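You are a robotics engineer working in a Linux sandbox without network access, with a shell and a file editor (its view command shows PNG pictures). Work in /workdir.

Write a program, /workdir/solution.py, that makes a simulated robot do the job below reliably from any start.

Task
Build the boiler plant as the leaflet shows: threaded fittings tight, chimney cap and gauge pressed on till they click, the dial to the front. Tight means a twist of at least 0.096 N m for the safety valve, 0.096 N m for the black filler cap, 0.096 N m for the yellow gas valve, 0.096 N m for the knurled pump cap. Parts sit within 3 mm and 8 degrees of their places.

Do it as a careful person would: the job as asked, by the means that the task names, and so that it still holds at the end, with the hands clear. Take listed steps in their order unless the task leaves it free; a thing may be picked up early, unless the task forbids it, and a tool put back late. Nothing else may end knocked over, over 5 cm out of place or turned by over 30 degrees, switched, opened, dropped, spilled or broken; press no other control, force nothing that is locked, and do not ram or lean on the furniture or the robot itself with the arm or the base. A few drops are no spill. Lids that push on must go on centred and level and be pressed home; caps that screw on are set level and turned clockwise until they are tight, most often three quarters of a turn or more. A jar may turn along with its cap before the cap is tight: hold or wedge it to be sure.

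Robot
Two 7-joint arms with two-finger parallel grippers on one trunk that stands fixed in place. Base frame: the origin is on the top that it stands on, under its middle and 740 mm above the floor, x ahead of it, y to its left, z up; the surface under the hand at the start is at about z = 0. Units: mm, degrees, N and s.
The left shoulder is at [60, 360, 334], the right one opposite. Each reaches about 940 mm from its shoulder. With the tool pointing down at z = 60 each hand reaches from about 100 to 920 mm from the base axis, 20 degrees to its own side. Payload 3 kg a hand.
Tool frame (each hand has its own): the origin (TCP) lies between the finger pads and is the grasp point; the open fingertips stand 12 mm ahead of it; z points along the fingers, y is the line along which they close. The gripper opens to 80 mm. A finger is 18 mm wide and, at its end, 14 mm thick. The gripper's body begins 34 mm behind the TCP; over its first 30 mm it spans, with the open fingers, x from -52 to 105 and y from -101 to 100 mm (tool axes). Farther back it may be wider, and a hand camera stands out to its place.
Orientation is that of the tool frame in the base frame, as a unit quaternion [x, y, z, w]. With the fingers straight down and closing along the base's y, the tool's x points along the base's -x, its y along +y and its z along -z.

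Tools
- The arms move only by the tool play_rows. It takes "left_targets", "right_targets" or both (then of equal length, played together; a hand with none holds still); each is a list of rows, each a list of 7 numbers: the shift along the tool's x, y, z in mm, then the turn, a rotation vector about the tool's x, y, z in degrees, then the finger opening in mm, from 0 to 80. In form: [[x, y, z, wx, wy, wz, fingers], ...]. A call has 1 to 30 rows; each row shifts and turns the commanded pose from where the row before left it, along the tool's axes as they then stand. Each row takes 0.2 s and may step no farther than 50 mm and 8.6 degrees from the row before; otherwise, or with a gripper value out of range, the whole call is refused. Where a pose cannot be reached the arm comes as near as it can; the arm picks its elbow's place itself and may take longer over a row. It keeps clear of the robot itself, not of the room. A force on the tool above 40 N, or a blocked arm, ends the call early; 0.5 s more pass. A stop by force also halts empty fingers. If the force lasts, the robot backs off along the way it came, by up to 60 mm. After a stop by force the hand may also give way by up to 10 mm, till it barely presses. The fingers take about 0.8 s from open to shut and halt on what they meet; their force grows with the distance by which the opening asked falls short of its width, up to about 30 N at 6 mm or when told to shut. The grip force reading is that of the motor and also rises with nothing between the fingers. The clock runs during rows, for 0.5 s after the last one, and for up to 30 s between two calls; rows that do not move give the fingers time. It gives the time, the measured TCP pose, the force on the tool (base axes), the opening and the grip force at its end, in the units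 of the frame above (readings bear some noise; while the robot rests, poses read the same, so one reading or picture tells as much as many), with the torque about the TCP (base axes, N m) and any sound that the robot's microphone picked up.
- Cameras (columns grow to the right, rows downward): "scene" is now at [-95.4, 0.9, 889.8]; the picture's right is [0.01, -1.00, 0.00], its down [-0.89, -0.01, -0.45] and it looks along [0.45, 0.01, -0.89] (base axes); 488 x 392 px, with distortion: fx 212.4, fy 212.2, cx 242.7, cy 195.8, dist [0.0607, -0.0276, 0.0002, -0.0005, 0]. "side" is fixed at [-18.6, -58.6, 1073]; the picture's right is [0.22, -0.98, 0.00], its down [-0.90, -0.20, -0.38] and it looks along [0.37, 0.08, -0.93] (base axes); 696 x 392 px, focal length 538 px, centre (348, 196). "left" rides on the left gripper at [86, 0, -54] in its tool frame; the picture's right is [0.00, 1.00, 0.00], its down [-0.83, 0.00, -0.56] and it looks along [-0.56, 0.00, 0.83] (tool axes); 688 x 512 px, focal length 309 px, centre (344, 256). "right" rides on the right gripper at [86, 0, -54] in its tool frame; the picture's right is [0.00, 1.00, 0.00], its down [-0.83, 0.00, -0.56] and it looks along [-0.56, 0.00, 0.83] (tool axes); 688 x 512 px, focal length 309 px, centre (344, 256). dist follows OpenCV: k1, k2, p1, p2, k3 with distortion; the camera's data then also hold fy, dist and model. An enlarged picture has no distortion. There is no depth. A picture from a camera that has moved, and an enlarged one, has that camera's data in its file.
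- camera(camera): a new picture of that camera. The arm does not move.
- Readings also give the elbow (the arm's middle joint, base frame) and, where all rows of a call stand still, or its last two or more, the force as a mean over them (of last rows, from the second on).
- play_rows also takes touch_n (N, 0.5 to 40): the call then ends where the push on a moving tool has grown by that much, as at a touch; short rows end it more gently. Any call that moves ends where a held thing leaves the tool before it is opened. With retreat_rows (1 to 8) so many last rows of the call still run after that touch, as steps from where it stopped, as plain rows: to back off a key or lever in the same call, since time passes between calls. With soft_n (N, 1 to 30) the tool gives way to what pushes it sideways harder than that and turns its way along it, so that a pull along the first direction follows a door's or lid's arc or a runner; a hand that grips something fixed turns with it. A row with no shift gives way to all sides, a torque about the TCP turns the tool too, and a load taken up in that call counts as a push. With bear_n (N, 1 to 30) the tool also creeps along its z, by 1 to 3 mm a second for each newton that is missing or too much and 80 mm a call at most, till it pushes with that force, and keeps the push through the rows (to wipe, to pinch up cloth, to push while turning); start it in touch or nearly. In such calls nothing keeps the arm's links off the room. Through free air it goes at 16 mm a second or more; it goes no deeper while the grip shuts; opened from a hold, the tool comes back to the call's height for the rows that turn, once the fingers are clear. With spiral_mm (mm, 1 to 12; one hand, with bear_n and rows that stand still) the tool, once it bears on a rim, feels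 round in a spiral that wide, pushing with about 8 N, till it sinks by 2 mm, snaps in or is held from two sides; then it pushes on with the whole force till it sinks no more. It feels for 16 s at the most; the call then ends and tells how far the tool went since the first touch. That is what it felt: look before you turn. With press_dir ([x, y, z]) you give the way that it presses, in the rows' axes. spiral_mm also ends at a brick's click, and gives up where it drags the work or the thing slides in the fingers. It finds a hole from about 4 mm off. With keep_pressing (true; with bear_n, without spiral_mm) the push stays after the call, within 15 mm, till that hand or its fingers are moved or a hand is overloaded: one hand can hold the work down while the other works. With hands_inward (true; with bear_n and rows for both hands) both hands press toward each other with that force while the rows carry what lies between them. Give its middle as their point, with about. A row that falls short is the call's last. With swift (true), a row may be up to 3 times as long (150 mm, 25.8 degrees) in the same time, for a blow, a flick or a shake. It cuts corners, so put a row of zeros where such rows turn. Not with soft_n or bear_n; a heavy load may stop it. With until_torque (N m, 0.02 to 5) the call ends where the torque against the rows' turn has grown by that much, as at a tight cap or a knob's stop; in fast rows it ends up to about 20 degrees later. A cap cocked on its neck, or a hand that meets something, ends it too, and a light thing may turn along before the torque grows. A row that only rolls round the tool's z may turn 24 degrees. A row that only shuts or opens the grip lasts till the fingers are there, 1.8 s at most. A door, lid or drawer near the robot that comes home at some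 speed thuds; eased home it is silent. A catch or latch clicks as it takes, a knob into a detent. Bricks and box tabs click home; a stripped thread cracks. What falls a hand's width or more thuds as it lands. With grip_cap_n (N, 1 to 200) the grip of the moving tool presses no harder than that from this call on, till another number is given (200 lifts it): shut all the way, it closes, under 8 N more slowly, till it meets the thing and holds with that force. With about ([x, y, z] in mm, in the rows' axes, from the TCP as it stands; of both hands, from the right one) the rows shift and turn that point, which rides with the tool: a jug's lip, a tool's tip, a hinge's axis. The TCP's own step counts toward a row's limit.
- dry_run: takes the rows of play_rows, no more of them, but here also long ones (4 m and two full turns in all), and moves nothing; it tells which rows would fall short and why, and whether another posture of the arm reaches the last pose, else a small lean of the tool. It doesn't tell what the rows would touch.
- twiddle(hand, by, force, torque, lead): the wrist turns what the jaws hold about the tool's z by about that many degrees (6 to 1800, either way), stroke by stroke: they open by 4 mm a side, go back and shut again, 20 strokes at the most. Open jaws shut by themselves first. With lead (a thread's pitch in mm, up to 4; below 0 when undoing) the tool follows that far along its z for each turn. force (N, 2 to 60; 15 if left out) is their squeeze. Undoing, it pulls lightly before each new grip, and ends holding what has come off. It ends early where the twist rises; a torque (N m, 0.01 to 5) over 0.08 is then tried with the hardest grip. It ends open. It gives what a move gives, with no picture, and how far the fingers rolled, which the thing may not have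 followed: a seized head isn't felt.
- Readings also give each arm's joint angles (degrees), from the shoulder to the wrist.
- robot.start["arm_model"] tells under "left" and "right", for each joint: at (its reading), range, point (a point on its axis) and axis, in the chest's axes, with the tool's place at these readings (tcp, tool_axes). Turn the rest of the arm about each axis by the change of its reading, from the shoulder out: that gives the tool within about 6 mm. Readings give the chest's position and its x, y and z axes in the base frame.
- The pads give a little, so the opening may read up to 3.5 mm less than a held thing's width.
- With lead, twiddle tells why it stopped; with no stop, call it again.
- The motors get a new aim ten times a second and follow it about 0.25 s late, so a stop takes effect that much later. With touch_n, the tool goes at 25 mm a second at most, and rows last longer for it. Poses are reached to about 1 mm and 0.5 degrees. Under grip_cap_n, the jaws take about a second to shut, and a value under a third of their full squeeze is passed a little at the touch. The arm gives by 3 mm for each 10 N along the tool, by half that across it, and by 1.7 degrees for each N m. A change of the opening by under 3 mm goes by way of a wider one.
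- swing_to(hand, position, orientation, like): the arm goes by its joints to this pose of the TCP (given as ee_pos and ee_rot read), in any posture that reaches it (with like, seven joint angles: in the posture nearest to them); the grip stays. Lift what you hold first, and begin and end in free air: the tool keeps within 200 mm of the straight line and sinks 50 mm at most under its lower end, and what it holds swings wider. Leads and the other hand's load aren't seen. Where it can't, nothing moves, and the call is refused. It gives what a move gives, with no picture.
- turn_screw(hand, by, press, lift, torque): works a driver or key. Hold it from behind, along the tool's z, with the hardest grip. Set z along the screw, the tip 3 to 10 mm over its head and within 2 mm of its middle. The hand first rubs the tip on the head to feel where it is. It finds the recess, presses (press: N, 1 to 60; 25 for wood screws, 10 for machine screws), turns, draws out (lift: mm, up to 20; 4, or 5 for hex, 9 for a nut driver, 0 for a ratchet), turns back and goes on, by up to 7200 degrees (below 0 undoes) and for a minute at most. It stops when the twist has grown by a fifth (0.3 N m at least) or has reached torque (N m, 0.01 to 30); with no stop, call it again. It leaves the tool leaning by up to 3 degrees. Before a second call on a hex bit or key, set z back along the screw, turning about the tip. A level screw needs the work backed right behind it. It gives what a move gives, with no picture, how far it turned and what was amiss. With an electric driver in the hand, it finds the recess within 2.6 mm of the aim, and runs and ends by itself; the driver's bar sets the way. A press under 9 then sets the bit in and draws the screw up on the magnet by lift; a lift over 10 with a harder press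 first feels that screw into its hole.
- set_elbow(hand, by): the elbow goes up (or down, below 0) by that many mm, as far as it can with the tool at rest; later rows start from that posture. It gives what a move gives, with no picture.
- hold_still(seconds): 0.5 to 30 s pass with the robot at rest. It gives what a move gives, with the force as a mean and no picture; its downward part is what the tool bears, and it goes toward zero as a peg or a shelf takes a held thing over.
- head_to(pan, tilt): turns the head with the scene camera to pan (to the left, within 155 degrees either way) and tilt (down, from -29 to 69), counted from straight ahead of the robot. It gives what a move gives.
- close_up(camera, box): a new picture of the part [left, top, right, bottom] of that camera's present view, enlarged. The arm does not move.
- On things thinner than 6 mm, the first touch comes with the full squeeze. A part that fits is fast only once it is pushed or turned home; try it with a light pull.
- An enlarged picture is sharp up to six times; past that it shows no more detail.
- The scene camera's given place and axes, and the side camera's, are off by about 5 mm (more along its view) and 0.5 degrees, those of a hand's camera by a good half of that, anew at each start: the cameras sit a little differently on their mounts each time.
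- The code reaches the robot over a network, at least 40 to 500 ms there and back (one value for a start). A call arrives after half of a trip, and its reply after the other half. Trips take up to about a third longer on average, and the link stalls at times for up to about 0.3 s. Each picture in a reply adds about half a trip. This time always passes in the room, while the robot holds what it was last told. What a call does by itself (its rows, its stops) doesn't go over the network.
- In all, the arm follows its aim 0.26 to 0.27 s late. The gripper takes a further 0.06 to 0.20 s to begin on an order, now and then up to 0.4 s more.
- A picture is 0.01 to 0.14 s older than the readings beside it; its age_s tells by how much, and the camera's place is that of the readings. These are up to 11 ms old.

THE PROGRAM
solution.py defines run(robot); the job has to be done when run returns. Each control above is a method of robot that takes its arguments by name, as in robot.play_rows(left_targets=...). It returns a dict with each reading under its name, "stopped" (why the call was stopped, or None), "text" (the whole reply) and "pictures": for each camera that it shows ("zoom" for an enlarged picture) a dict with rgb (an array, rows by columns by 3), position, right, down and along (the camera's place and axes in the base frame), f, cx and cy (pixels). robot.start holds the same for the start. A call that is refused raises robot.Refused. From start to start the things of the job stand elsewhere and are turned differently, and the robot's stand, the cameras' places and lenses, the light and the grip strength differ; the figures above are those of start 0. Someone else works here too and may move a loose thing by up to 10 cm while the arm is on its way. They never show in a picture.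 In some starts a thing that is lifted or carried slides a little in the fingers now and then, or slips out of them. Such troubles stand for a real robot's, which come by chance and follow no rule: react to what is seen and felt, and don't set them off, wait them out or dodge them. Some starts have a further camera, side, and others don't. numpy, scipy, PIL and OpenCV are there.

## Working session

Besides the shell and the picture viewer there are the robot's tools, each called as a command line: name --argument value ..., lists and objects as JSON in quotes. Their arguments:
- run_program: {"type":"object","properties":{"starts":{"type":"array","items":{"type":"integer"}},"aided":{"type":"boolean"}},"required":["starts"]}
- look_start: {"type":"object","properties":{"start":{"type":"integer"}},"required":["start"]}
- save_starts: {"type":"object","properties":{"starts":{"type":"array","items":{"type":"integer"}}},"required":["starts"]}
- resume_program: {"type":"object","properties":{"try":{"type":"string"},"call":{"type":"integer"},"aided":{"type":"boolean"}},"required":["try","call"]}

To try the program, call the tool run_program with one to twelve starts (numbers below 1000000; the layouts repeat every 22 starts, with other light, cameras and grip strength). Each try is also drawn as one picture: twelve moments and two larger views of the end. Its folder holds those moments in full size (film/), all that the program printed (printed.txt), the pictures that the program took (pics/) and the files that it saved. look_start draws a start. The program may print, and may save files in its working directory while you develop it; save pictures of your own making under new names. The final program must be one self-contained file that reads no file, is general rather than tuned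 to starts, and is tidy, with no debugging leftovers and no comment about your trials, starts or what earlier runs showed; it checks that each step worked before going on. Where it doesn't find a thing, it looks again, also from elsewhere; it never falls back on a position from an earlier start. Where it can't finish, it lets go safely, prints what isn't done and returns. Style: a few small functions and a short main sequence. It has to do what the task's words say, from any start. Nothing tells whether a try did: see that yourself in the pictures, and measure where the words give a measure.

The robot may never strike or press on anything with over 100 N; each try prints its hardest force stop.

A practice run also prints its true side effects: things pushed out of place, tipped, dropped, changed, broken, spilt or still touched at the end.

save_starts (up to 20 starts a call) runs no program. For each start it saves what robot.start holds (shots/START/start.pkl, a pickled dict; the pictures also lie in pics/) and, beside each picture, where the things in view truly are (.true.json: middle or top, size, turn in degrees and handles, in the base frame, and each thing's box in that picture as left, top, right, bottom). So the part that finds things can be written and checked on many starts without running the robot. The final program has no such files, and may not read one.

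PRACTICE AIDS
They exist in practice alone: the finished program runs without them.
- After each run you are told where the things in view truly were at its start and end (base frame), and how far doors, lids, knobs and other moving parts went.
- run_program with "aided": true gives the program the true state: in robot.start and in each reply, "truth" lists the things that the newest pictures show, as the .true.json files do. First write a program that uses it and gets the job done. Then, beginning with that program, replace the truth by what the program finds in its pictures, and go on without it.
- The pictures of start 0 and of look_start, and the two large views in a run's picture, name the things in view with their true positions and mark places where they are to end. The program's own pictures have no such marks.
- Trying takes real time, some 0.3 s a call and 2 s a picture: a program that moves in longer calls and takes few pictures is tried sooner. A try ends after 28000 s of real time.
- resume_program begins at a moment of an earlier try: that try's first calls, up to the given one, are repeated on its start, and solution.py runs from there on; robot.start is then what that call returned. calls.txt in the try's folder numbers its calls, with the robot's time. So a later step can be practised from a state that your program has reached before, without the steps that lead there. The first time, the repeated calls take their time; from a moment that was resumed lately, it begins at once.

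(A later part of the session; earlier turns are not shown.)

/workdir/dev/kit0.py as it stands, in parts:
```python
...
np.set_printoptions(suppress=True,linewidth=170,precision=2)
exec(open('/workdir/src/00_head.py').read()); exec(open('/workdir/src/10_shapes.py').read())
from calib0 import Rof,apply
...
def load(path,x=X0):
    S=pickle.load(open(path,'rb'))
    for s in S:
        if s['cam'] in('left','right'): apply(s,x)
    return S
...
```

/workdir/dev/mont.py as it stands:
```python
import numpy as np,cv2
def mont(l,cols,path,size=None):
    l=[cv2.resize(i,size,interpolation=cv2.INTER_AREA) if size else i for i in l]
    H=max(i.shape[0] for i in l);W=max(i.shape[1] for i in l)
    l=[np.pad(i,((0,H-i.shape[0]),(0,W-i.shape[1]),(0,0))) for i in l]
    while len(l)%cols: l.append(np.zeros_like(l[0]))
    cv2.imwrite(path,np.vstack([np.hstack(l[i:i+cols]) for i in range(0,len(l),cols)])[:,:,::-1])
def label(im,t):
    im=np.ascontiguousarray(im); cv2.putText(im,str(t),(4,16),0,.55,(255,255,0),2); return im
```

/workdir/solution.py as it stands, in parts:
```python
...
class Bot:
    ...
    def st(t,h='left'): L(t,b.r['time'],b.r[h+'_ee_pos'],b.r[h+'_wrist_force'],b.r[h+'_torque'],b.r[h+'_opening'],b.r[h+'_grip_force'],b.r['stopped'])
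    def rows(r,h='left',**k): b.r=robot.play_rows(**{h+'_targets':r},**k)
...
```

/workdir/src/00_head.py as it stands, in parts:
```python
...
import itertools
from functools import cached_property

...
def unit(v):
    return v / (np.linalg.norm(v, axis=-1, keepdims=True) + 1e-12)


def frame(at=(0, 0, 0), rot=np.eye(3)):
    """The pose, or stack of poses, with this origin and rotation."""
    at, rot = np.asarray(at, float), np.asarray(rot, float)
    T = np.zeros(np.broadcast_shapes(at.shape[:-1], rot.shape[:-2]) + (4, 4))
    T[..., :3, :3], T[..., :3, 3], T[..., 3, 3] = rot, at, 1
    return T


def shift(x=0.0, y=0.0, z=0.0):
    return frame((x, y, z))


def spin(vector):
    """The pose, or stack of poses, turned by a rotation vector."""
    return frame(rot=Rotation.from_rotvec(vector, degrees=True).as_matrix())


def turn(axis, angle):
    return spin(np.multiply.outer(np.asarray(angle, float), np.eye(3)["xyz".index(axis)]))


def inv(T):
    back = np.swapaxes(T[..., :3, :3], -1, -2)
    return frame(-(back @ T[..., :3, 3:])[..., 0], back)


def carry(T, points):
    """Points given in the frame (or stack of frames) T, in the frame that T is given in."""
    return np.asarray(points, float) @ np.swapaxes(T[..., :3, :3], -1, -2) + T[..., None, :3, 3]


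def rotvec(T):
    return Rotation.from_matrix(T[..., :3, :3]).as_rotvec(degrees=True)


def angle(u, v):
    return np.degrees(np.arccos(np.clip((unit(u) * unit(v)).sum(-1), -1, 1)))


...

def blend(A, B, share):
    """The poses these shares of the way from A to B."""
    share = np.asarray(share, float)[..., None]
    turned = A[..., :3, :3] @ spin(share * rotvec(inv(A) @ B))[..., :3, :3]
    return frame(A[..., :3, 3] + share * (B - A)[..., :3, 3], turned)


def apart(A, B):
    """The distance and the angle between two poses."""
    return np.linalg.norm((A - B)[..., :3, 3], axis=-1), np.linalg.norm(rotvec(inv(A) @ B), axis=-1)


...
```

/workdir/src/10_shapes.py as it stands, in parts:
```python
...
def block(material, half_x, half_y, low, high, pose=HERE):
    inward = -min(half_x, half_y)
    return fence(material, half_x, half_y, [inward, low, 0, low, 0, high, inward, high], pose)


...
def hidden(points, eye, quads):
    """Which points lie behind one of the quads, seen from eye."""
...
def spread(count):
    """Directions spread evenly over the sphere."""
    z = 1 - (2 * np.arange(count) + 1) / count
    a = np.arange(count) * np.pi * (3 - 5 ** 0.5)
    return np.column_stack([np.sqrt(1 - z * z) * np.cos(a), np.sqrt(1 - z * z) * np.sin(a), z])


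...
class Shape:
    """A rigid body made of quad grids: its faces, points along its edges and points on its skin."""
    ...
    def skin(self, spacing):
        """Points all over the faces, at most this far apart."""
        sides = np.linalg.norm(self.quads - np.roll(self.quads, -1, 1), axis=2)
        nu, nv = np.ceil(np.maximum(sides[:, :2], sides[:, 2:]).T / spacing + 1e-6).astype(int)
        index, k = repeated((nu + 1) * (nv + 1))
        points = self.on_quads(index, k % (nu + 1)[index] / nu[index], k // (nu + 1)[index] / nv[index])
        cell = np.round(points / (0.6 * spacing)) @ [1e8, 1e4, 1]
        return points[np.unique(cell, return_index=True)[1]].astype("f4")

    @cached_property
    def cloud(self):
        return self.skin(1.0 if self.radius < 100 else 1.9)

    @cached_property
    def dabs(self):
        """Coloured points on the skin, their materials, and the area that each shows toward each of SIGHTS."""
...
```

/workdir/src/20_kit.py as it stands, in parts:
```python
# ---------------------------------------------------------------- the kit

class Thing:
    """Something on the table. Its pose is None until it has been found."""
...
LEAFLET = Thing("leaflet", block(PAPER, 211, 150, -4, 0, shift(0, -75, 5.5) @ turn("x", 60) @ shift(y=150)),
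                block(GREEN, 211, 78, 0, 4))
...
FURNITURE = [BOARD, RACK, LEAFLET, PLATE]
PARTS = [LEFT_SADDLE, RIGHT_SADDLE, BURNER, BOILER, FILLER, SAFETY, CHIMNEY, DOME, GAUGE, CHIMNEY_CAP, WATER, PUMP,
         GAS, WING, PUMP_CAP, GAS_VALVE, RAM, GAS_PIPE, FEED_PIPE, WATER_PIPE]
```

View /workdir/start0/pics/000_scene.png

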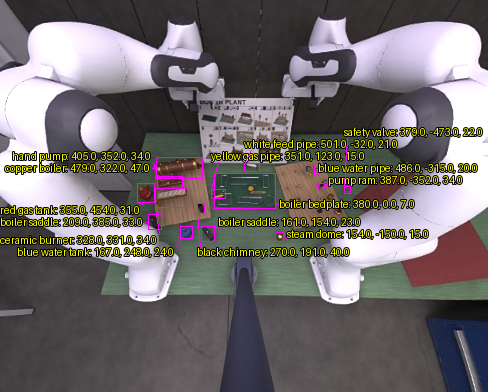

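View /workdir/tmp/leaf.png

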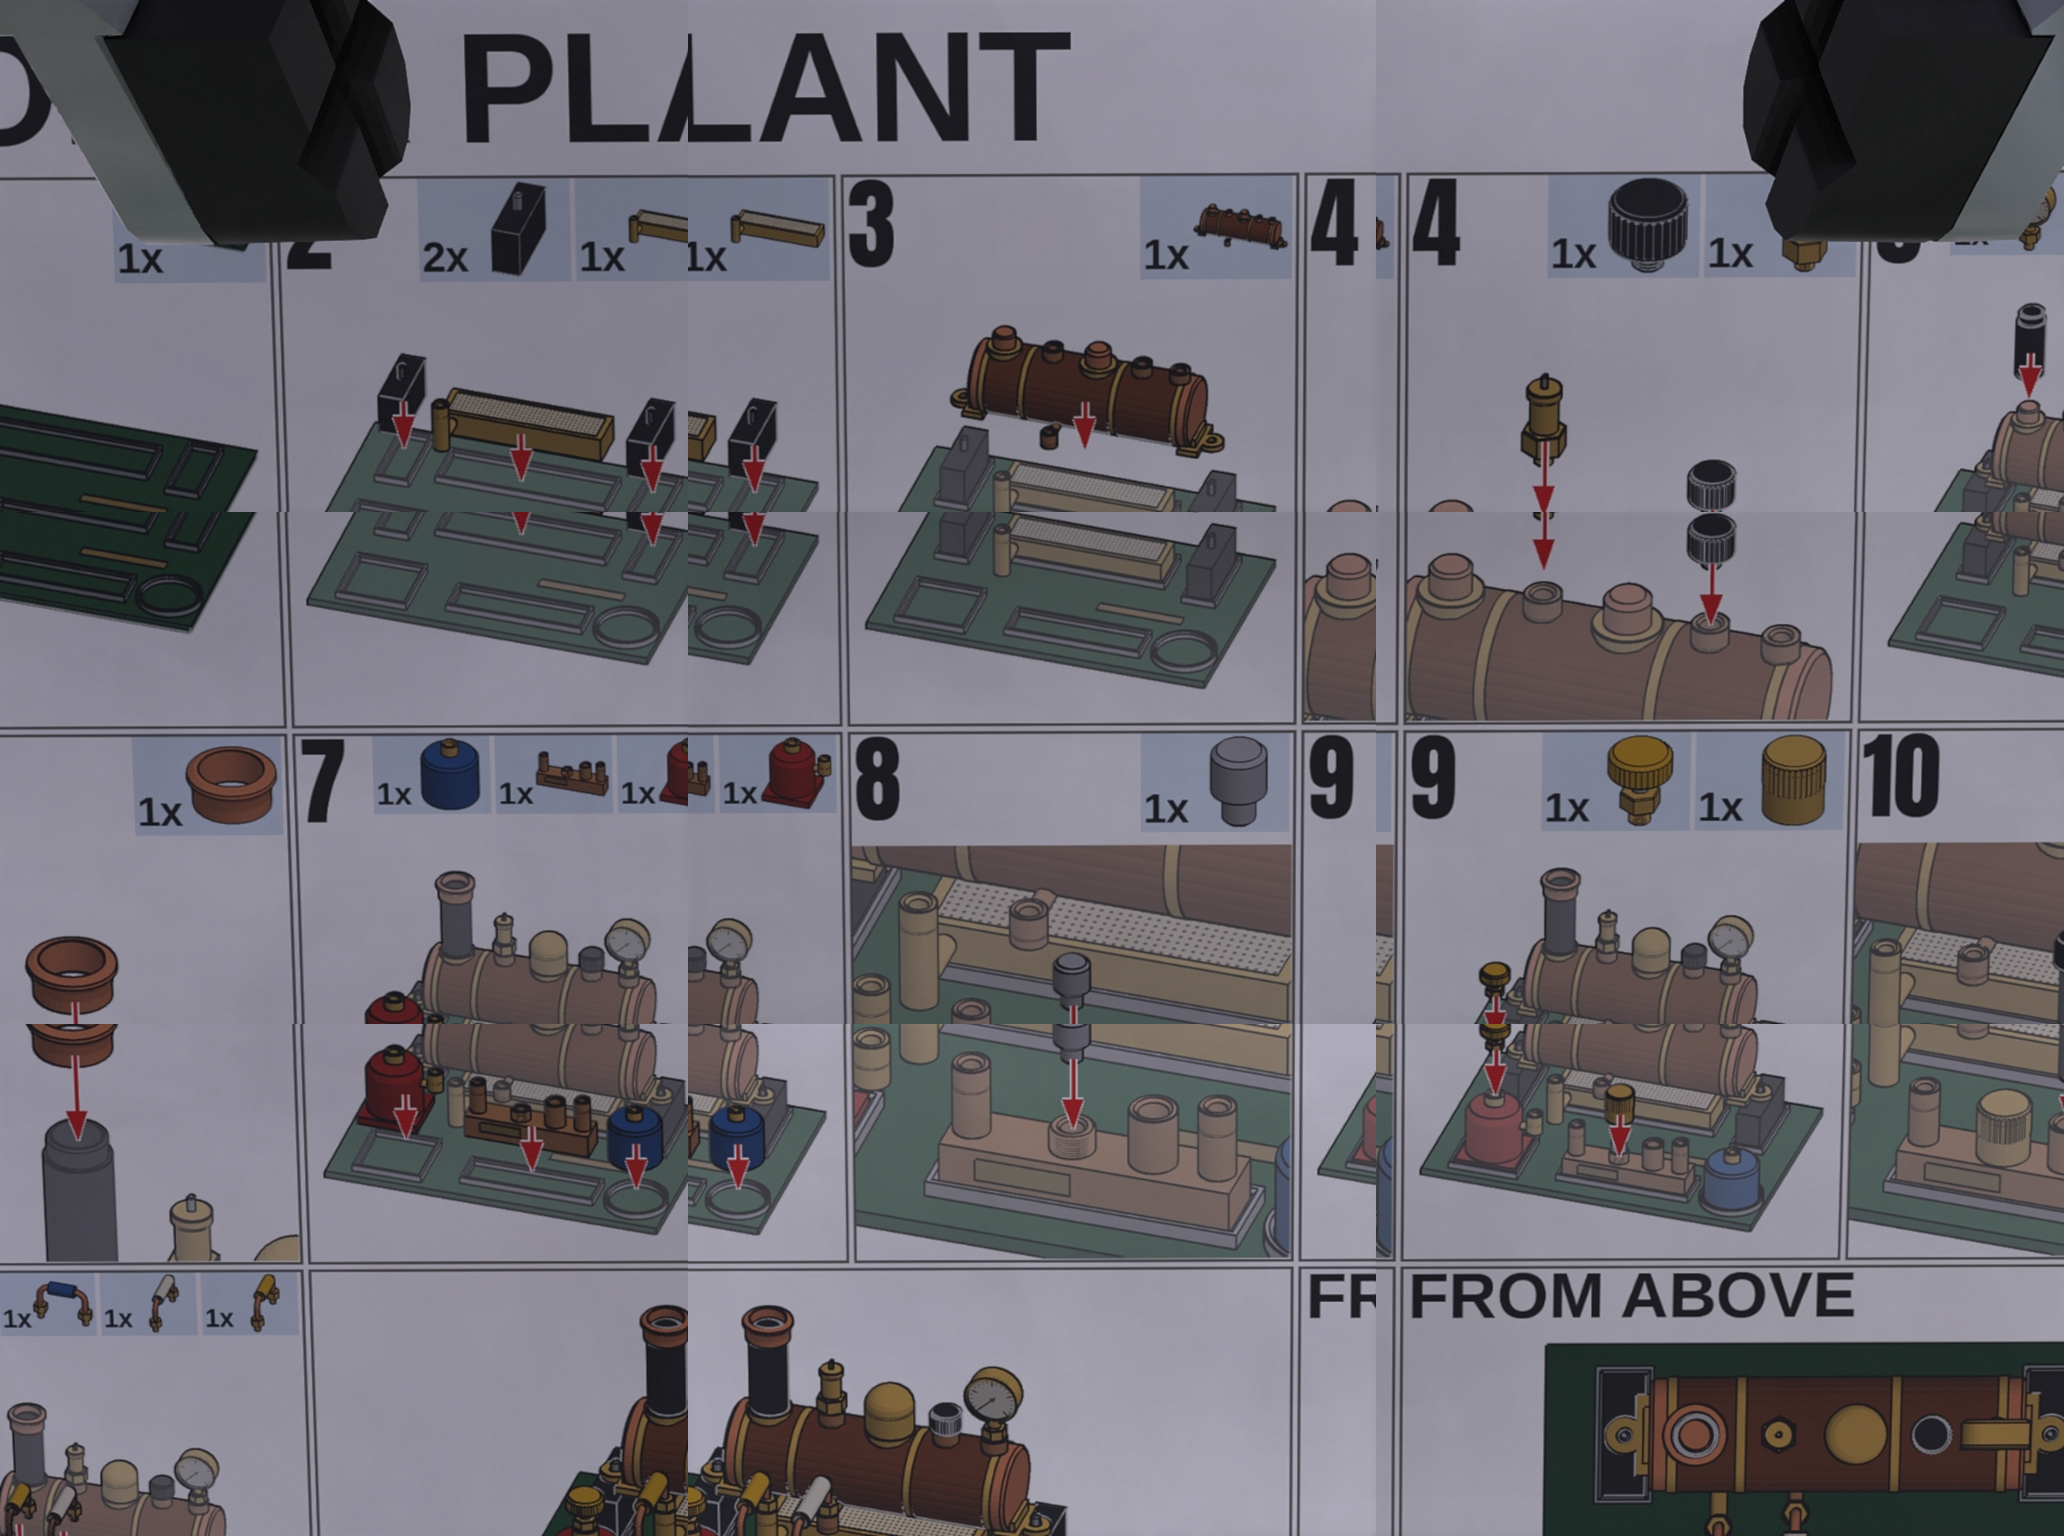

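```bash
cd /workdir; df -h . | tail -1; python3 -c "
import pickle,numpy as np
np.set_printoptions(suppress=True,precision=3,linewidth=150)
s=pickle.load(open('shots/0/start.pkl','rb'))
m=s['arm_model']['left']
for k,v in m.items(): print(k,np.array(v))
print([k for k in s])
for i in range(20):
    s=pickle.load(open(f'shots/{i}/start.pkl','rb'))
    print(i,s['chest position'],np.array(s['arm_model']['left']['point'][1]),np.array(s['arm_model']['right']['point'][1]),list(s['pictures']),s['head pan, tilt'])
"; ls runs/012_start0 runs/012_start0/pics | head -30; cat runs/012_start0/calls.txt | head -5
```

```text
/dev/vda        252G  2.1G   80G   3% /
at [ 12.57   7.32   5.76 115.5   -0.87  57.23  18.75]
range [[-164.  164.]
 [ -99.   99.]
 [-164.  164.]
 [   6.  174.]
 [-164.  164.]
 [ -33.  179.]
 [-209.  119.]]
point [[ 60.  360.    0. ]
 [ 60.  360.    0. ]
 [ 99.3 351.2 313.5]
 [176.9 325.5 303. ]
 [525.4 208.5 164.5]
 [525.4 208.5 164.5]
 [608.7 180.2  57.5]]
axis [[ 0.     0.    -1.   ]
 [ 0.217  0.976  0.   ]
 [-0.124  0.028 -0.992]
 [ 0.314  0.95  -0.013]
 [-0.796  0.27   0.541]
 [ 0.321  0.947  0.   ]
 [ 0.     0.     1.   ]]
slides [False False False False False False False]
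tcp [608.7 180.2 -42.5]
tool_axes [[-1. -0.  0.]
 [-0.  1.  0.]
 [ 0.  0. -1.]]
['stopped', 'text', 'time', 'left_ee_pos', 'left_ee_rot', 'left_wrist_force', 'left_torque', 'left_opening', 'left_grip_force', 'left_joint angles', 'left_elbow', 'right_ee_pos', 'right_ee_rot', 'right_wrist_force', 'right_torque', 'right_opening', 'right_grip_force', 'right_joint angles', 'right_elbow', 'chest position', 'chest axes', 'head pan, tilt', 'pictures', 'arm_model']
0 [0.1, 0.0, 333.9] [ 60. 360.   0.] [  60. -360.    0.] ['scene', 'right', 'left', 'side'] [0.8, 63.2]
1 [-0.1, -0.1, 334.0] [ 60. 360.   0.] [  60. -360.    0.] ['scene', 'right', 'left', 'side'] [-4.7, 61.4]
2 [0.1, 0.1, 334.1] [ 60. 360.   0.] [  60. -360.    0.] ['scene', 'right', 'left', 'side'] [10.6, 62.0]
3 [-0.0, -0.0, 333.9] [ 60. 360.   0.] [  60. -360.    0.] ['scene', 'right', 'left', 'side'] [-3.0, 64.0]
4 [0.0, -0.1, 333.8] [ 60. 360.   0.] [  60. -360.    0.] ['scene', 'right', 'left', 'side'] [-1.6, 63.6]
5 [-0.1, 0.0, 333.9] [ 60. 360.   0.] [  60. -360.    0.] ['scene', 'right', 'left', 'side'] [15.7, 62.4]
6 [0.0, 0.0, 334.0] [ 60. 360.   0.] [  60. -360.    0.] ['scene', 'right', 'left', 'side'] [5.0, 62.4]
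7 [0.1, -0.0, 334.0] [ 60. 360.   0.] [  60. -360.    0.] ['scene', 'right', 'left', 'side'] [12.4, 61.5]
8 [-0.2, -0.0, 333.8] [ 60. 360.   0.] [  60. -360.    0.] ['scene', 'right', 'left', 'side'] [-9.1, 63.6]
9 [-0.0, -0.0, 333.9] [ 60. 360.   0.] [  60. -360.    0.] ['scene', 'right', 'left', 'side'] [22.7, 63.0]
10 [0.1, 0.1, 334.1] [ 60. 360.   0.] [  60. -360.    0.] ['scene', 'right', 'left', 'side'] [3.5, 64.0]
11 [-0.1, 0.0, 333.8] [ 60. 360.   0.] [  60. -360.    0.] ['scene', 'right', 'left', 'side'] [6.3, 63.5]
12 [0.1, -0.0, 334.0] [ 60. 360.   0.] [  60. -360.    0.] ['scene', 'right', 'left', 'side'] [-2.3, 66.5]
13 [-0.0, -0.1, 334.0] [ 60. 360.   0.] [  60. -360.    0.] ['scene', 'right', 'left', 'side'] [9.9, 62.8]
14 [0.1, -0.2, 333.7] [ 60. 360.   0.] [  60. -360.    0.] ['scene', 'right', 'left', 'side'] [6.2, 61.5]
15 [0.1, -0.1, 334.1] [ 60. 360.   0.] [  60. -360.    0.] ['scene', 'right', 'left', 'side'] [-6.9, 65.3]
16 [-0.1, -0.1, 333.9] [ 60. 360.   0.] [  60. -360.    0.] ['scene', 'right', 'left', 'side'] [12.0, 63.5]
17 [0.0, -0.1, 334.2] [ 60. 360.   0.] [  60. -360.    0.] ['scene', 'right', 'left', 'side'] [4.0, 62.7]
18 [-0.2, -0.0, 333.8] [ 60. 360.   0.] [  60. -360.    0.] ['scene', 'right', 'left', 'side'] [15.5, 63.5]
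19 [-0.0, -0.0, 334.0] [ 60. 360.   0.] [  60. -360.    0.] ['scene', 'right', 'left', 'side'] [-4.4, 65.4]
runs/012_start0:
calls.txt
film
film.png
log.txt
pics
printed.txt
shots.pkl
solution.py

runs/012_start0/pics:
000_left.json
000_left.png
000_right.json
000_right.png
000_scene.json
000_scene.png
000_side.json
000_side.png
004_right.json
004_right.png
005_zoom.json
005_zoom.png
006_zoom.json
006_zoom.png
010_right.json
010_right.png
011_zoom.json
011_zoom.png
012_zoom.json
1 3.1 s play_rows
2 6.3 s swing_to
3 6.6 s camera
4 7.1 s close_up
5 7.6 s close_up
```

```bash
cd /workdir; git init -q . 2>/dev/null; printf 'runs\nshots\ntmp\npics\nstart0\ndata\n' > .gitignore
cat > src/25_room.py <<'EOF'


# ---------------------------------------------------------------- room to move

LENS = shift(86, 0, -54) @ turn("y", -34) @ turn("z", 90)
PALM = Shape(block(WHITE, 18, 96, -44, -34), block(WHITE, 20, 102, -101, -40), block(BLACK, 12, 17, -77, -41, shift(-41)))
WRIST = Shape(block(BLACK, 14, 22, -12.5, 12.5, shift(91, 0, -63) @ turn("y", -33)), rod(WHITE, 46, -160, -101),
              block(BLACK, 34, 15, -97, -76, shift(54)), block(WHITE, 32, 45, -146, -104, shift(y=-45)))
FINGER = Shape(block(BLACK, 9, 7.35, -6, 12, shift(y=7.35)), block(WHITE, 10, 6.5, -14, -4, shift(y=14.5)),
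               block(WHITE, 10.5, 7.25, -34, -14, shift(y=19.25)))
BODY_POINTS, FINGER_POINTS = np.concatenate([PALM.skin(6), WRIST.skin(9)]), FINGER.skin(3.5)
POSTS = np.array([(60, 360, 80), (60, -360, 80), (10, 290, 70), (10, -290, 70), (0, 0, 62)])
MARGINS = np.array([0, 1, 2, 3, 5, 8, 13, 20])
CORNER, EXTENT = np.array([-250, -900]), np.array([1150, 1800])


def finger_poses(opening):
    return turn("z", [0, 180]) @ shift(y=opening / 2)


def finger_points(opening):
    return carry(finger_poses(opening), FINGER_POINTS).reshape(-1, 3)


def hand_points(opening):
    return np.concatenate([BODY_POINTS, finger_points(opening)])


def post_room(points):
    """How far the nearest of these points stays from the robot's own posts."""
    return np.min([np.hypot(points[..., 0] - x, points[..., 1] - y).min(-1) - r for x, y, r in POSTS], axis=0)


@lru_cache(60)
def height_patch(shape, pose):
    """A body from above: its first cell, and for each margin its height (in quarter mm) within that margin."""
    points = carry(np.reshape(pose, (4, 4)), shape.cloud)
    cells = np.clip(np.round(points[:, :2] - CORNER).astype(int), 25, EXTENT - 26)
    first = cells.min(0) - 22
    layers = [np.zeros(cells.max(0) - first + 23, np.int16)]
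    np.maximum.at(layers[0], tuple((cells - first).T), (4 * points[:, 2]).astype(np.int16))
    layers[0] = cv2.morphologyEx(layers[0], cv2.MORPH_CLOSE, np.ones((3, 3), np.uint8))
    for r in np.diff(MARGINS):
        layers.append(cv2.dilate(layers[-1], cv2.getStructuringElement(cv2.MORPH_ELLIPSE, (2 * r + 1, 2 * r + 1))))
    return first, np.stack(layers, -1)


class Relief:
    """The table from above, with the things found on it and a least height for what is not known yet."""

    def __init__(self, without=(), more=(), floor=0):
        self.heights = np.full((*EXTENT, len(MARGINS)), 4 * floor, np.int16)
        for thing, pose in [(t, t.pose) for t in standing() if t not in without] + list(more):
            (x, y), patch = height_patch(thing.shape, tuple(pose.ravel().round(3)))
            part = self.heights[x:x + len(patch), y:y + patch.shape[1]]
            np.maximum(part, patch, out=part)
        self.heights = self.heights.reshape(-1, len(MARGINS))

    def cells(self, points):
        x, y = (np.clip(points[..., k] + (0.5 - CORNER[k]), 0, EXTENT[k] - 1).astype(np.int32) for k in (0, 1))
        return x * EXTENT[1] + y

    def depth(self, points, margin=-1):
        """How far each point lies under the tops within a margin of it."""
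        return self.heights[self.cells(points), margin] / 4 - points[..., 2]

    def room(self, poses, points):
        """For each pose, how near (up to the widest margin) the nearest of the points that it carries comes."""
        room, points = np.full(len(poses), float(MARGINS[-1])), points.astype("f4")
        for first in range(0, len(poses), 100):
            moved = carry(poses[first:first + 100].astype("f4"), points)
            which, k = np.nonzero(self.depth(moved) > -MARGINS[-1])
            near = moved[which, k]
            above = near[:, 2:] - self.heights[self.cells(near)] / np.float32(4)
            np.minimum.at(room, first + which, np.minimum(above, MARGINS).max(1))
        return room
EOF
cat > src/40_arm.py <<'EOF'


# ---------------------------------------------------------------- the arms

ARMS, READINGS = [], {}
TOOL_DOWN = turn("y", 180)


class Trouble(Exception):
    """A step did not work out."""


def paced(path, step=45):
    """Poses along a path, a row apart, eased at both ends."""
    far, turned = apart(path[:-1], path[1:])
    way = np.r_[0, np.cumsum(np.maximum(far / step, turned / 8) + 1e-6)]
    count = np.arange(int(way[-1]) + 3) + 0.5
    pace = np.minimum(np.minimum(count, count[::-1]), 2)
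    at = np.interp(np.cumsum(pace) / pace.sum() * way[-1], way, np.arange(len(path)))
    k = np.minimum(at.astype(int), len(path) - 2)
    return blend(path[k], path[k + 1], at - k)


def ball_gap(balls, others):
    """The least gap between each set of balls (x, y, z, radius) and some others."""
    between = np.linalg.norm(balls[..., None, :3] - others[:, :3], axis=-1) - balls[..., None, 3] - others[:, 3]
    return between.min((-1, -2))


class Arm:
    """One arm with its gripper and camera, and the part that it holds (with that part's pose in the hand)."""

    def __init__(self, robot, side):
        model, chest = robot.start["arm_model"][side], np.array(robot.start["chest position"])
        self.robot, self.side, self.opening, self.load, self.hold = robot, side, 80.0, None, None
        self.zero, (self.low, self.high) = np.array(model["at"]), np.transpose(model["range"])
        self.joints, self.axes = model["point"] + chest, unit(np.array(model["axis"]))
        self.tool, self.mount = frame(model["tcp"] + chest, np.transpose(model["tool_axes"])), HERE

    def reads(self, name):
        return np.array(READINGS[f"{self.side}_{name}"], float)

    @property
    def pose(self):
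        return frame(self.reads("ee_pos"), Rotation.from_quat(self.reads("ee_rot")).as_matrix())

    @property
    def other(self):
        return ARMS[ARMS[0] is self]

    def links(self, angles):
        """How each link has moved from the model's posture at these joint angles."""
        turned = spin(((angles - self.zero)[..., None] * self.axes).reshape(-1, 3)).reshape(-1, 7, 4, 4)
        links = frame(self.joints) @ turned @ frame(-self.joints)
        for k in range(1, 7):
            links[:, k] = links[:, k - 1] @ links[:, k]
        return links

    def solve(self, poses):
        """Joint angles for each pose, and their strain: 0 is easy, from 10 on the pose is out of reach."""
        toward = poses[:, :3, 3] - 207 * poses[:, :3, 2] - self.joints[0]
        bearing = np.degrees(np.arctan2(toward[:, 1], toward[:, 0]))
        upright = poses[:, :2, 1] * [-1, 1] - poses[:, 1::-1, 0]
        roll = (np.degrees(np.arctan2(*upright.T)) - bearing + 225) % 360 - 225
        easy = np.column_stack([-bearing, np.tile([5, 0, 120, 0, 60], (len(poses), 1)), roll.clip(-200, 110)])
        angles = easy.copy()
        for left in range(14, -1, -1):
            links = self.links(angles)
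            tool = links[:, 6] @ self.tool
            miss = np.c_[(poses - tool)[:, :3, 3] / 7, rotvec(poses @ inv(tool))]
            axes, points = ((links[..., :3, :3] @ v[..., None])[..., 0] for v in (self.axes, self.joints))
            lever = np.radians(np.cross(axes, tool[:, None, :3, 3] - points - links[..., :3, 3])) / 7
            rates = np.concatenate([lever, axes], 2)
            ease = (easy - angles) * [0.1, 0, 0.3, 0, 0.1, 0, 0] * (left > 4)
            pull = np.linalg.solve(rates.transpose(0, 2, 1) @ rates + 0.003 * np.eye(6),
                                   miss[..., None] - rates.transpose(0, 2, 1) @ ease[..., None])
            step = (rates @ pull)[..., 0] + ease
            angles = (angles + step / np.maximum(abs(step).max(1, keepdims=True) / 25, 1)).clip(self.low + 3, self.high - 3)
        spare = np.minimum(angles - self.low, self.high - angles) - [0, 0, 0, 0, 0, 0, 0]
        spare[:, 3] = np.minimum(spare[:, 3], angles[:, 3] - 30)
        strain = (np.maximum(1 - spare / 20, 0) ** 2).sum(1) * 8 + (angles[:, [2, 4]] ** 2).sum(1) / 8000
        return angles, strain + 100 * (np.linalg.norm(miss, axis=1) > 0.3)

    def balls(self, angles):
        """Balls (x, y, z, radius) that fill out the arm: upper arm, forearm, wrist, then the hand."""
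        links = self.links(angles)
        joints = (links[..., :3, :3] @ self.joints[..., None])[..., 0] + links[..., :3, 3]
        chain = np.array([[2, 2, 0, 0], [0, 4, 0, 0], [0, 0, 4, 0], [0, 0, 3, 1], [0, 0, 2, 2], [0, 0, 1, 3], [0, 0, 0, 4]])
        hand = carry(links[:, 6] @ self.tool, [(0, 0, -205), (0, 0, -135), (0, -62, -90), (0, 62, -70), (0, 0, -70),
                                               (88, 0, -66), (0, -35, -12), (0, 35, -12)])
        centres = np.concatenate([chain / 4 @ joints[:, [1, 2, 3, 4]], hand], 1)
        radii = [75, 75, 75, 70, 70, 70, 70, 62, 52, 62, 52, 52, 32, 34, 34]
        return np.concatenate([centres, np.broadcast_to(np.c_[radii], (len(links), len(radii), 1))], 2)

    @property
    def body(self):
        return self.balls(self.reads("joint angles"))[0]

    def strain(self, poses, relief):
        """Joint angles and strain for each pose, counting how near the arm comes to things and to the robot."""
        angles, strain = self.solve(poses)
        balls = self.balls(angles)[:, 2:8]
        around = balls[..., None, :3] + balls[..., None, 3:] * spread(14)
        posts = np.minimum(post_room(carry(poses, hand_points(60)[::12])), post_room(around.reshape(len(poses), -1, 3)) + 25)
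        return angles, strain + np.maximum(40 - posts, 0) / 3 + np.maximum(relief.depth(around).max((1, 2)) + 20, 0) / 2

    def play(self, rows, **options):
        """Plays rows of any number; tells why they stopped, if they did."""
        for first in range(0, len(rows), 30):
            READINGS.update(self.robot.play_rows(**{f"{self.side}_targets": rows[first:first + 30]}, **options))
            note("play", self.side, len(rows), options, READINGS["stopped"], self.pose[:3, 3], self.reads("wrist_force"))  # dev
            if READINGS["stopped"]:
                return READINGS["stopped"]

    def follow(self, poses, **options):
        steps = inv(np.concatenate([[self.pose], poses[:-1]])) @ poses
        return self.play(np.c_[steps[:, :3, 3], rotvec(steps), np.full(len(steps), self.opening)].tolist(), **options)

    def go(self, goal, step=45, **options):
        """Moves straight to a pose."""
        return self.follow(paced(np.array([self.pose, goal]), step), **options)

    def grip(self, opening, **options):
        self.opening = float(opening)
        self.play([[0.0] * 6 + [self.opening]], **options)
        return self.reads("opening")

    def route(self, goal, relief):
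        """The way up, across and down to a pose, over whatever stands between, and the joint angles on it."""
        share, now = np.linspace(0, 1, 50), self.reads("joint angles")
        angles = now + share[:, None] * (self.solve(goal[None])[0] - now)
        path = self.links(angles)[:, 6] @ self.tool
        path = path @ blend(inv(path[0]) @ self.pose, inv(path[-1]) @ goal, share)
        points = hand_points(self.opening)
        if self.load:
            points = np.concatenate([points, carry(self.hold, self.load.shape.cloud[::10])])
        height = path[:, 2, 3] + np.maximum(relief.depth(carry(path, points)).max(1) + 16, 0)
        path[:, 2, 3] = np.minimum(np.maximum.accumulate(height), np.maximum.accumulate(height[::-1])[::-1])
        legs = [np.array([self.pose, path[0]]), path, np.array([path[-1], goal])]
        return np.concatenate([paced(leg) for leg in legs if leg is path or apart(*leg)[0] > 0.5]), angles

    def travel(self, goal, relief, shoo=True):
        """Moves to a pose by a free way, sending the other arm aside if it is in that way."""
        path, angles = self.route(goal, relief)
        if shoo and ball_gap(self.balls(angles[2::3]), self.other.body).min() < 30:
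            self.other.park(relief)
        stopped = self.follow(path)
        note("travel", self.side, *apart(self.pose, goal), angles[-1], self.reads("joint angles"))  # dev
        if not stopped and not np.less(apart(self.pose, goal), (1.5, 0.7)).all():
            stopped = self.follow(self.route(goal, relief)[0]) if apart(self.pose, goal)[0] > 10 else self.go(goal)
        if stopped or not np.less(apart(self.pose, goal), (5, 2.5)).all():
            raise Trouble(f"the {self.side} arm did not get where it should")

    def park(self, relief):
        side = np.sign(self.joints[0, 1])
        self.travel(shift(370, 580 * side, 360) @ turn("z", 35 * side) @ TOOL_DOWN, relief, shoo=False)
EOF
cat > src/45_view.py <<'EOF'


# ---------------------------------------------------------------- views

class View:
    """A picture of a hand's camera: the whole, or enlarged round a point."""

    def __init__(self, arm, point=None, radius=None):
        self.arm, self.hand, self.offset = arm, arm.pose, np.zeros(3)
        self.opening, self.beside = arm.reads("opening"), arm.other.body
        if radius is None:
            picture = arm.robot.camera(camera=arm.side)["pictures"][arm.side]
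        else:
            seen = carry(inv(arm.pose @ LENS @ arm.mount), [point])[0]
            half = np.clip(309 * radius * np.linalg.norm(seen) / seen[2] ** 2, 43, 256) * np.array([344 / 256, 1])
            centre = np.clip(309 * seen[:2] / seen[2] + [344, 256], half, [688, 512] - half)
            box = np.r_[centre - half, centre + half].round().astype(int).tolist()
            picture = arm.robot.close_up(camera=arm.side, box=box)["pictures"]["zoom"]
        self.rgb, self.f, self.centre = picture["rgb"], picture["f"], np.array([picture["cx"], picture["cy"]]) - 0.5
        self.given = frame(picture["position"], np.column_stack([picture[k] for k in ("right", "down", "along")]))
        keep_view(self)  # dev

    @property
    def pose(self):
        return frame(self.offset) @ self.given @ self.arm.mount

    @property
    def eye(self):
        return self.pose[:3, 3]

    def project(self, points):
        pose = self.pose.astype(points.dtype)
        seen = (points - pose[:3, 3]) @ pose[:3, :3]
        return seen[..., :2] * (self.f / np.maximum(seen[..., 2:], 1)) + self.centre.astype(points.dtype)


def viewpoints(point, distances, slopes):
    """Tool poses from which the camera sees a point, and the directions from that point to the camera."""
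    heading, slope, distance = np.array(list(itertools.product(range(0, 360, 15), slopes, distances)), float).T
    sight = (turn("z", heading) @ turn("y", slope))[:, :3, 0] * -1
    turned = turn("z", heading) @ turn("y", np.clip(slope - 64, -30, 8)) @ TOOL_DOWN
    return frame(point + sight * distance[:, None] - (turned @ LENS)[:, :3, 3]) @ turned, sight


def go_and_see(arms, point, relief, distances, slopes, dislike, shoo=True):
    """Brings one of the arms to where its camera has the best free sight of a point."""
    poses, sights = viewpoints(point, distances, slopes)
    choices = []
    for arm in arms:
        angles, strain = arm.strain(poses, relief)
        cost = strain + dislike(sights, (poses @ LENS)[:, :3, 3]) + abs(angles - arm.reads("joint angles")).max(1) / 150
        cost += np.maximum(relief.depth(carry(poses, hand_points(arm.opening)[::3])).max(1) + 18, 0) * 10
        choices += [(cost[k], arm.side, k, arm, angles[k]) for k in np.nonzero((strain < 8) & (cost < 40))[0]]
    tries = 0
    for _, _, k, arm, angles in sorted(choices):
        way = np.linspace(arm.reads("joint angles"), angles, 12)[1:]
        if tries < 3 and (shoo or ball_gap(arm.balls(way), arm.other.body).min() > 25):
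            try:
                arm.travel(poses[k], relief, shoo)
                return arm
            except Trouble:
                tries += 1
    return None


def unlike(earlier):
    """A dislike for sights near earlier ones."""
    return lambda sights, eyes: sum(6 * np.exp(-(angle(sights, e) / 40) ** 2) for e in earlier)


def survey(points, floor, distances, slopes, count):
    """Whole pictures of each point from several sides, taken from above a least height."""
    views, relief = [], Relief(floor=floor)
    for point in points:
        sights = []
        for _ in range(count):
            arm = go_and_see([ARMS[int(point[1] < 0)]], point, relief, distances, slopes, unlike(sights))
            if arm:
                views.append(View(arm))
                sights.append(views[-1].eye - point)
    return views
EOF
python3 - <<'EOF'
import re
p='/workdir/src/00_head.py'; s=open(p).read()
s=s.replace("from functools import cached_property","from functools import cached_property, lru_cache").replace("@ T\n\ndef blend","@ T\n\n\ndef blend")
s=s.replace("    return np.asarray(points, float) @ np.swapaxes","    return np.asarray(points) @ np.swapaxes")
s=s.replace("""    return frame(rot=Rotation.from_rotvec(vector, degrees=True).as_matrix())""","""    return frame(rot=Rotation.from_rotvec(np.array(vector, float), degrees=True).as_matrix())""")
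open(p,'w').write(s)
p='/workdir/src/20_kit.py'; s=open(p).read()
s=s.replace("# ---------------------------------------------------------------- the kit","\n\n# ---------------------------------------------------------------- the kit").lstrip('\n')
s='\n\n'+s+'''

def standing():
    """The things whose places on the table are known."""
    return [thing for thing in FURNITURE + PARTS if thing.pose is not None]
'''
open(p,'w').write(s)
EOF
cat > dev/hooks.py <<'EOF'


# dev hooks
import time as _time, pickle as _pickle, os as _os
np.set_printoptions(suppress=True, linewidth=200, precision=2)
_T0 = _time.time(); _LOG = []; _COUNT = [0]; QUIET = False


def note(*words):
    text = " ".join(("%.2f" % w) if isinstance(w, (float, np.floating)) else str(w) for w in words)
    if _os.path.basename(_os.getcwd()) == "workdir":
        if not QUIET: print(text)
        return
    with open("log.txt", "a") as f:
        f.write("[%4d cpu%4d t%6.1f] %s\n" % (_time.time() - _T0, _time.process_time(), READINGS.get("time", 0), text))


def keep_view(view):
    _os.makedirs("views", exist_ok=True)
    view.number = _COUNT[0]; _COUNT[0] += 1
    d = {k: v for k, v in view.__dict__.items() if k not in ("arm", "rgb")}
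    d.update(side=view.arm.side, png=cv2.imencode(".png", view.rgb, [cv2.IMWRITE_PNG_COMPRESSION, 1])[1], mount=view.arm.mount,
             world={t.name: t.pose for t in FURNITURE + PARTS}, load=[(a.side, a.load and a.load.name, a.hold, a.pose) for a in ARMS])
    _pickle.dump(d, open("views/%04d.pkl" % view.number, "wb"))
    note("view", view.number, view.arm.side, "f", int(view.f), view.eye)
EOF
cat > build.sh <<'EOF'
#!/bin/bash
# build.sh [main file]: dev build with hooks; build.sh final: tidy build
cd /workdir
if [ "$1" = final ]; then cat src/*.py | grep -v '# dev$' > solution.py
elif [ -n "$1" ]; then cat $(ls src/*.py | grep -v 90_main) dev/hooks.py $1 > solution.py
else cat src/*.py dev/hooks.py > solution.py; fi
python3 -m py_compile solution.py && wc -l solution.py
EOF
chmod +x build.sh
cat > dev/m_survey.py <<'EOF'


def run(robot):
    READINGS.update(robot.start)
    ARMS[:] = [Arm(robot, "left"), Arm(robot, "right")]
    for arm in ARMS:
        arm.go(shift(z=max(320 - arm.pose[2, 3], 0)) @ arm.pose)
    for arm in ARMS: arm.park(Relief(floor=280))
    pts = np.array([(380, 250, 0), (380, -250, 0)], float)
    survey(pts, 280, [420, 480], [55, 65, 75], 3)
    LEAFLET.shape = Shape(block(PAPER, 130, 290, 0, 275)); LEAFLET.pose = shift(610, 0, 0)
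    pts = np.array([(200, -430, 0), (470, -430, 0), (450, -140, 0), (210, -140, 0), (210, 140, 0), (450, 140, 0), (470, 450, 0), (200, 450, 0)], float)
    survey(pts, 100, [280, 330], [45, 55, 65], 2)
    _pickle.dump(robot.start["arm_model"], open("model.pkl", "wb"))
EOF
./build.sh dev/m_survey.py
cat > dev/lib.py <<'EOF'
import glob, sys, pickle, json, time
sys.path.insert(0,'/workdir/dev')
from mont import *
for _f in sorted(glob.glob('/workdir/src/*.py'))+['/workdir/dev/hooks.py']: exec(compile(open(_f).read(),_f,'exec'))
class Fake:
    def __init__(s,n=0): s.start=pickle.load(open(f'/workdir/shots/{n}/start.pkl','rb'))
def boot(n=0):
    r=Fake(n); READINGS.update(r.start); ARMS[:]=[Arm(r,'left'),Arm(r,'right')]; return r
BY={t.name:t for t in FURNITURE+PARTS}
def load_view(path):
    d=pickle.load(open(path,'rb')); v=View.__new__(View); v.__dict__.update(d); v.rgb=cv2.imdecode(d['png'],1); del v.png
    v.arm=ARMS[d['side']=='right']; return v
def load_views(run): return [load_view(p) for p in sorted(glob.glob(run+'/views/*.pkl'))]
EOF
python3 - <<'EOF'
exec(open('/workdir/dev/lib.py').read())
r=boot(0); a=ARMS[0]
p=r.start['pictures']['left']; print(a.pose@LENS, p['position'],p['right'],p['down'],p['along'])
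t=time.time(); poses,s=viewpoints(np.array([380,250,0.]),[420,480],[55,65,75]); q,st=a.solve(poses); print(time.time()-t,len(poses),(st<8).sum(),(st>50).sum())
print(np.c_[q,st][::12])
t=time.time(); R=Relief(floor=280); print(time.time()-t); q,st=a.strain(poses,R); print(time.time()-t,(st<8).sum(),len(hand_points(80)))
path,ang=a.route(poses[0],R); print(time.time()-t,len(path))
EOF
```

```text
766 solution.py
[[ -0.     0.83   0.56 522.6 ]
 [  1.     0.     0.   180.2 ]
 [ -0.     0.56  -0.83 345.4 ]
 [  0.     0.     0.     1.  ]] [523.4 179.8 345.5] [-0.  1. -0.] [0.83 0.   0.56] [ 0.56 -0.   -0.83]
0.028661489486694336 144 118 26
[[  37.21  -83.14    0.36  171.     -5.2    77.4    38.08  106.13]
 [  48.15  -55.86    1.13  168.66   -8.66   65.69   82.25    4.31]
 [  47.17  -33.83    0.8   155.05   -9.21   61.87  112.38    3.61]
 [  20.57  -19.76   19.93  141.86   -0.37   62.52  116.    105.83]
 [  32.58   -8.73    0.05  131.38   -4.53   65.43 -205.21    5.26]
 [  22.73   -4.14   -0.02  126.03   -1.23   67.05 -186.72    0.  ]
 [  12.54   -4.85    0.02  126.88    2.12   66.78 -168.44    0.  ]
 [   2.89  -10.81   -0.05  133.71    5.37   64.79 -149.78    0.  ]
 [  -5.15  -21.99   -0.39  145.07    8.09   62.42 -129.61    0.01]
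 [ -10.14  -38.97   -0.92  158.76    9.35   62.23 -105.36    0.46]
 [  -8.95  -62.81   -1.05  171.      8.08   68.01  -72.31  105.79]
 [   7.47  -88.63   -0.22  171.      3.28   80.32  -22.88  107.64]]
0.03863382339477539
0.07892847061157227 0 5540
0.111358642578125 18
```

```bash
cd /workdir; python3 - <<'EOF'
p='/workdir/src/25_room.py'; s=open(p).read()
s=s.replace("""BODY_POINTS, FINGER_POINTS = np.concatenate([PALM.skin(6), WRIST.skin(9)]), FINGER.skin(3.5)
""","""BODY_POINTS = np.concatenate([PALM.underside(6), WRIST.underside(10)])
FINGER_POINTS = FINGER.underside(3.5)
""")
open(p,'w').write(s)
p='/workdir/src/10_shapes.py'; s=open(p).read()
s=s.replace("""        cell = np.round(points / (0.6 * spacing)) @ [1e8, 1e4, 1]
        return points[np.unique(cell, return_index=True)[1]].astype("f4")
""","""        cell = np.round(points / (0.6 * spacing)) @ [1e8, 1e4, 1]
        return points[np.unique(cell, return_index=True)[1]].astype("f4")

    def underside(self, spacing):
        \"\"\"The part of the skin that lies open toward the shape's z, the way that a hand comes down.\"\"\"
        points = self.skin(spacing)
        eyes = 900 * np.array([(2, 0, 1), (-2, 0, 1), (0, 2, 1), (0, -2, 1)])
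        return points[~np.all([hidden(points, eye, self.quads) for eye in eyes], axis=0)]
""")
open(p,'w').write(s)
p='/workdir/src/40_arm.py'; s=open(p).read()
s=s.replace("post_room(around.reshape(len(poses), -1, 3)) + 25)","post_room(around[:, -1]) + 15)")
s=s.replace(" - [0, 0, 0, 0, 0, 0, 0]","")
open(p,'w').write(s)
EOF
python3 - <<'EOF'
exec(open('/workdir/dev/lib.py').read())
r=boot(0); a=ARMS[0]
print(len(PALM.underside(6)),len(WRIST.underside(10)),len(FINGER_POINTS))
poses,s=viewpoints(np.array([380,250,0.]),[420,480],[55,65,75])
t=time.time(); R=Relief(floor=280); print(time.time()-t); q,st=a.strain(poses,R); print(time.time()-t,(st<8).sum(),len(hand_points(80)))
print(st.reshape(24,6))
print(R.depth(carry(poses,hand_points(80))).max(1).reshape(24,6)[0])
EOF
```

```text
1673 751 443
0.038445472717285156
0.07267880439758301 117 3310
[[108.5  115.27   2.65   0.69   0.     0.  ]
 [105.79   6.89   2.     0.35   0.     0.  ]
 [  4.31   1.37   1.2    0.05   0.     0.  ]
 [  1.3    0.51   0.49   0.     0.01   0.01]
 [  3.61   5.79   0.07   0.     0.01   0.01]
 [105.79 105.8    1.64   3.36   0.01   0.01]
 [105.83 105.82 105.79 105.8    1.28   2.6 ]
 [105.79 105.79 105.85 105.83 105.8  105.81]
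 [  5.26   4.55 105.79 105.78 105.84 105.82]
 [  0.95   0.77   2.82   2.27 105.79   5.46]
 [  0.     0.     0.     0.     0.13   0.07]
 [  0.     0.     0.     0.     0.01   0.  ]
 [  0.     0.     0.     0.     0.01   0.  ]
 [  0.     0.     0.     0.     0.01   0.  ]
 [  0.     0.     0.     0.     0.01   0.  ]
 [  0.01   0.     0.     0.     0.01   0.01]
 [  0.01   0.01   0.     0.     0.01   0.01]
 [  0.01   0.01   0.     0.     0.01   0.01]
 [  0.46   0.01   0.25   0.     0.01   0.01]
 [  2.71   0.52   0.84   0.     0.01   0.01]
 [105.79   2.67   1.63   0.19   0.     0.  ]
 [105.79  12.01   2.38   0.54   0.     0.  ]
 [121.4  131.63   2.87   2.74   0.     0.  ]
 [120.57 133.07   2.97   0.87   0.     0.  ]]
[ -10.9   -60.05  -33.    -87.38  -47.11 -105.07]
```

```bash
cd /workdir; ./build.sh dev/m_survey.py
```

```text
773 solution.py
```

run_program --starts '[0,2]'

```text
start 0: the program ran to its end; ended at 133 s after 63 calls; force stops 0; side effects: none; picture: runs/013_start0/film.png
truly, at the start (base frame, mm): boiler bedplate middle [380.0, 0.0, 7.0], turned -90.0 degrees; ceramic burner middle [328.0, 331.0, 34.0], turned -78.0 degrees; boiler saddle middle [209.0, 385.0, 33.0], turned -59.0 degrees; boiler saddle middle [161.0, 154.0, 23.0], turned 131.0 degrees; copper boiler middle [479.0, 322.0, 47.0], turned -78.0 degrees; steam dome middle [154.0, -150.0, 15.0], turned 99.0 degrees; black chimney middle [270.0, 191.0, 40.0], turned -78.0 degrees; red gas tank middle [355.0, 454.0, 31.0], turned -19.0 degrees; blue water tank middle [167.0, 248.0, 24.0], turned -126.0 degrees; hand pump middle [405.0, 352.0, 34.0], turned -78.0 degrees; wing valve middle [177.0, -283.0, 10.0], turned -138.0 degrees; pump ram middle [387.0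, -352.0, 34.0], turned -9.0 degrees; yellow gas pipe middle [351.0, 123.0, 15.0], turned 99.0 degrees; white feed pipe middle [501.0, -32.0, 21.0], turned -104.0 degrees; blue water pipe middle [486.0, -315.0, 20.0], turned 166.0 degrees; safety valve middle [379.0, -473.0, 22.0], turned -77.0 degrees
truly, at the end (base frame, mm): boiler bedplate middle [380.0, 0.0, 7.0], turned -90.0 degrees; ceramic burner middle [328.0, 331.0, 34.0], turned -78.0 degrees; boiler saddle middle [209.0, 385.0, 33.0], turned -59.0 degrees; boiler saddle middle [161.0, 154.0, 23.0], turned 131.0 degrees; copper boiler middle [479.0, 322.0, 47.0], turned -78.0 degrees; steam dome middle [154.0, -150.0, 15.0], turned 99.0 degrees; black chimney middle [270.0, 191.0, 40.0], turned -78.0 degrees; red gas tank middle [355.0, 454.0, 31.0], turned -19.0 degrees; blue water tank middle [167.0, 248.0, 24.0], turned -126.0 degrees; hand pump middle [405.0, 352.0, 34.0], turned -78.0 degrees; wing valve middle [177.0, -283.0, 10.0], turned -138.0 degrees; pump ram middle [387.0, -352.0, 34.0], turned -9.0 degrees; yellow gas pipe middle [351.0, 123.0, 15.0], turned 99.0 degrees; white feed pipe middle [501.0, -32.0, 21.0], turned -104.0 degrees; blue water pipe middle [486.0, -315.0, 20.0], turned 166.0 degrees; safety valve middle [379.0, -473.0, 22.0], turned -77.0 degrees

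start 2: the program ran to its end; ended at 142 s after 69 calls; force stops 0; side effects: none; picture: runs/013_start2/film.png
truly, at the start (base frame, mm): boiler bedplate middle [255.0, 99.0, 7.0], turned 22.0 degrees; ceramic burner middle [318.0, 445.0, 34.0], turned -73.0 degrees; boiler saddle middle [174.0, 346.0, 23.0], turned 11.0 degrees; boiler saddle middle [161.0, 434.0, 23.0], turned 27.0 degrees; copper boiler middle [469.0, 450.0, 47.0], turned -73.0 degrees; steam dome middle [417.0, -214.0, 25.0], turned -44.0 degrees; black chimney middle [273.0, 301.0, 40.0], turned -73.0 degrees; red gas tank middle [378.0, 322.0, 41.0], turned 23.0 degrees; blue water tank middle [490.0, 196.0, 24.0], turned -83.0 degrees; hand pump middle [392.0, 473.0, 34.0], turned -73.0 degrees; wing valve middle [465.0, 2.0, 10.0], turned -50.0 degrees; pump ram middle [158.0, -90.0, 24.0], turned -29.0 degrees; yellow gas pipe middle [260.0, 45.0, 29.0], turned -179.0 degrees; white feed pipe middle [291.0, -23.0, 21.0], turned 88.0 degrees; blue water pipe middle [593.0, -190.0, 21.0], turned -164.0 degrees; safety valve middle [517.0, -127.0, 32.0], turned -80.0 degrees
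truly, at the end (base frame, mm): boiler bedplate middle [255.0, 99.0, 7.0], turned 22.0 degrees; ceramic burner middle [318.0, 445.0, 34.0], turned -73.0 degrees; boiler saddle middle [174.0, 346.0, 23.0], turned 11.0 degrees; boiler saddle middle [161.0, 434.0, 23.0], turned 27.0 degrees; copper boiler middle [469.0, 450.0, 47.0], turned -73.0 degrees; steam dome middle [417.0, -214.0, 25.0], turned -44.0 degrees; black chimney middle [273.0, 301.0, 40.0], turned -73.0 degrees; red gas tank middle [378.0, 322.0, 41.0], turned 23.0 degrees; blue water tank middle [490.0, 196.0, 24.0], turned -83.0 degrees; hand pump middle [392.0, 473.0, 34.0], turned -73.0 degrees; wing valve middle [465.0, 2.0, 10.0], turned -50.0 degrees; pump ram middle [158.0, -90.0, 24.0], turned -29.0 degrees; yellow gas pipe middle [260.0, 45.0, 29.0], turned -179.0 degrees; white feed pipe middle [291.0, -23.0, 21.0], turned 88.0 degrees; blue water pipe middle [593.0, -190.0, 21.0], turned -164.0 degrees; safety valve middle [517.0, -127.0, 32.0], turned -80.0 degrees
```

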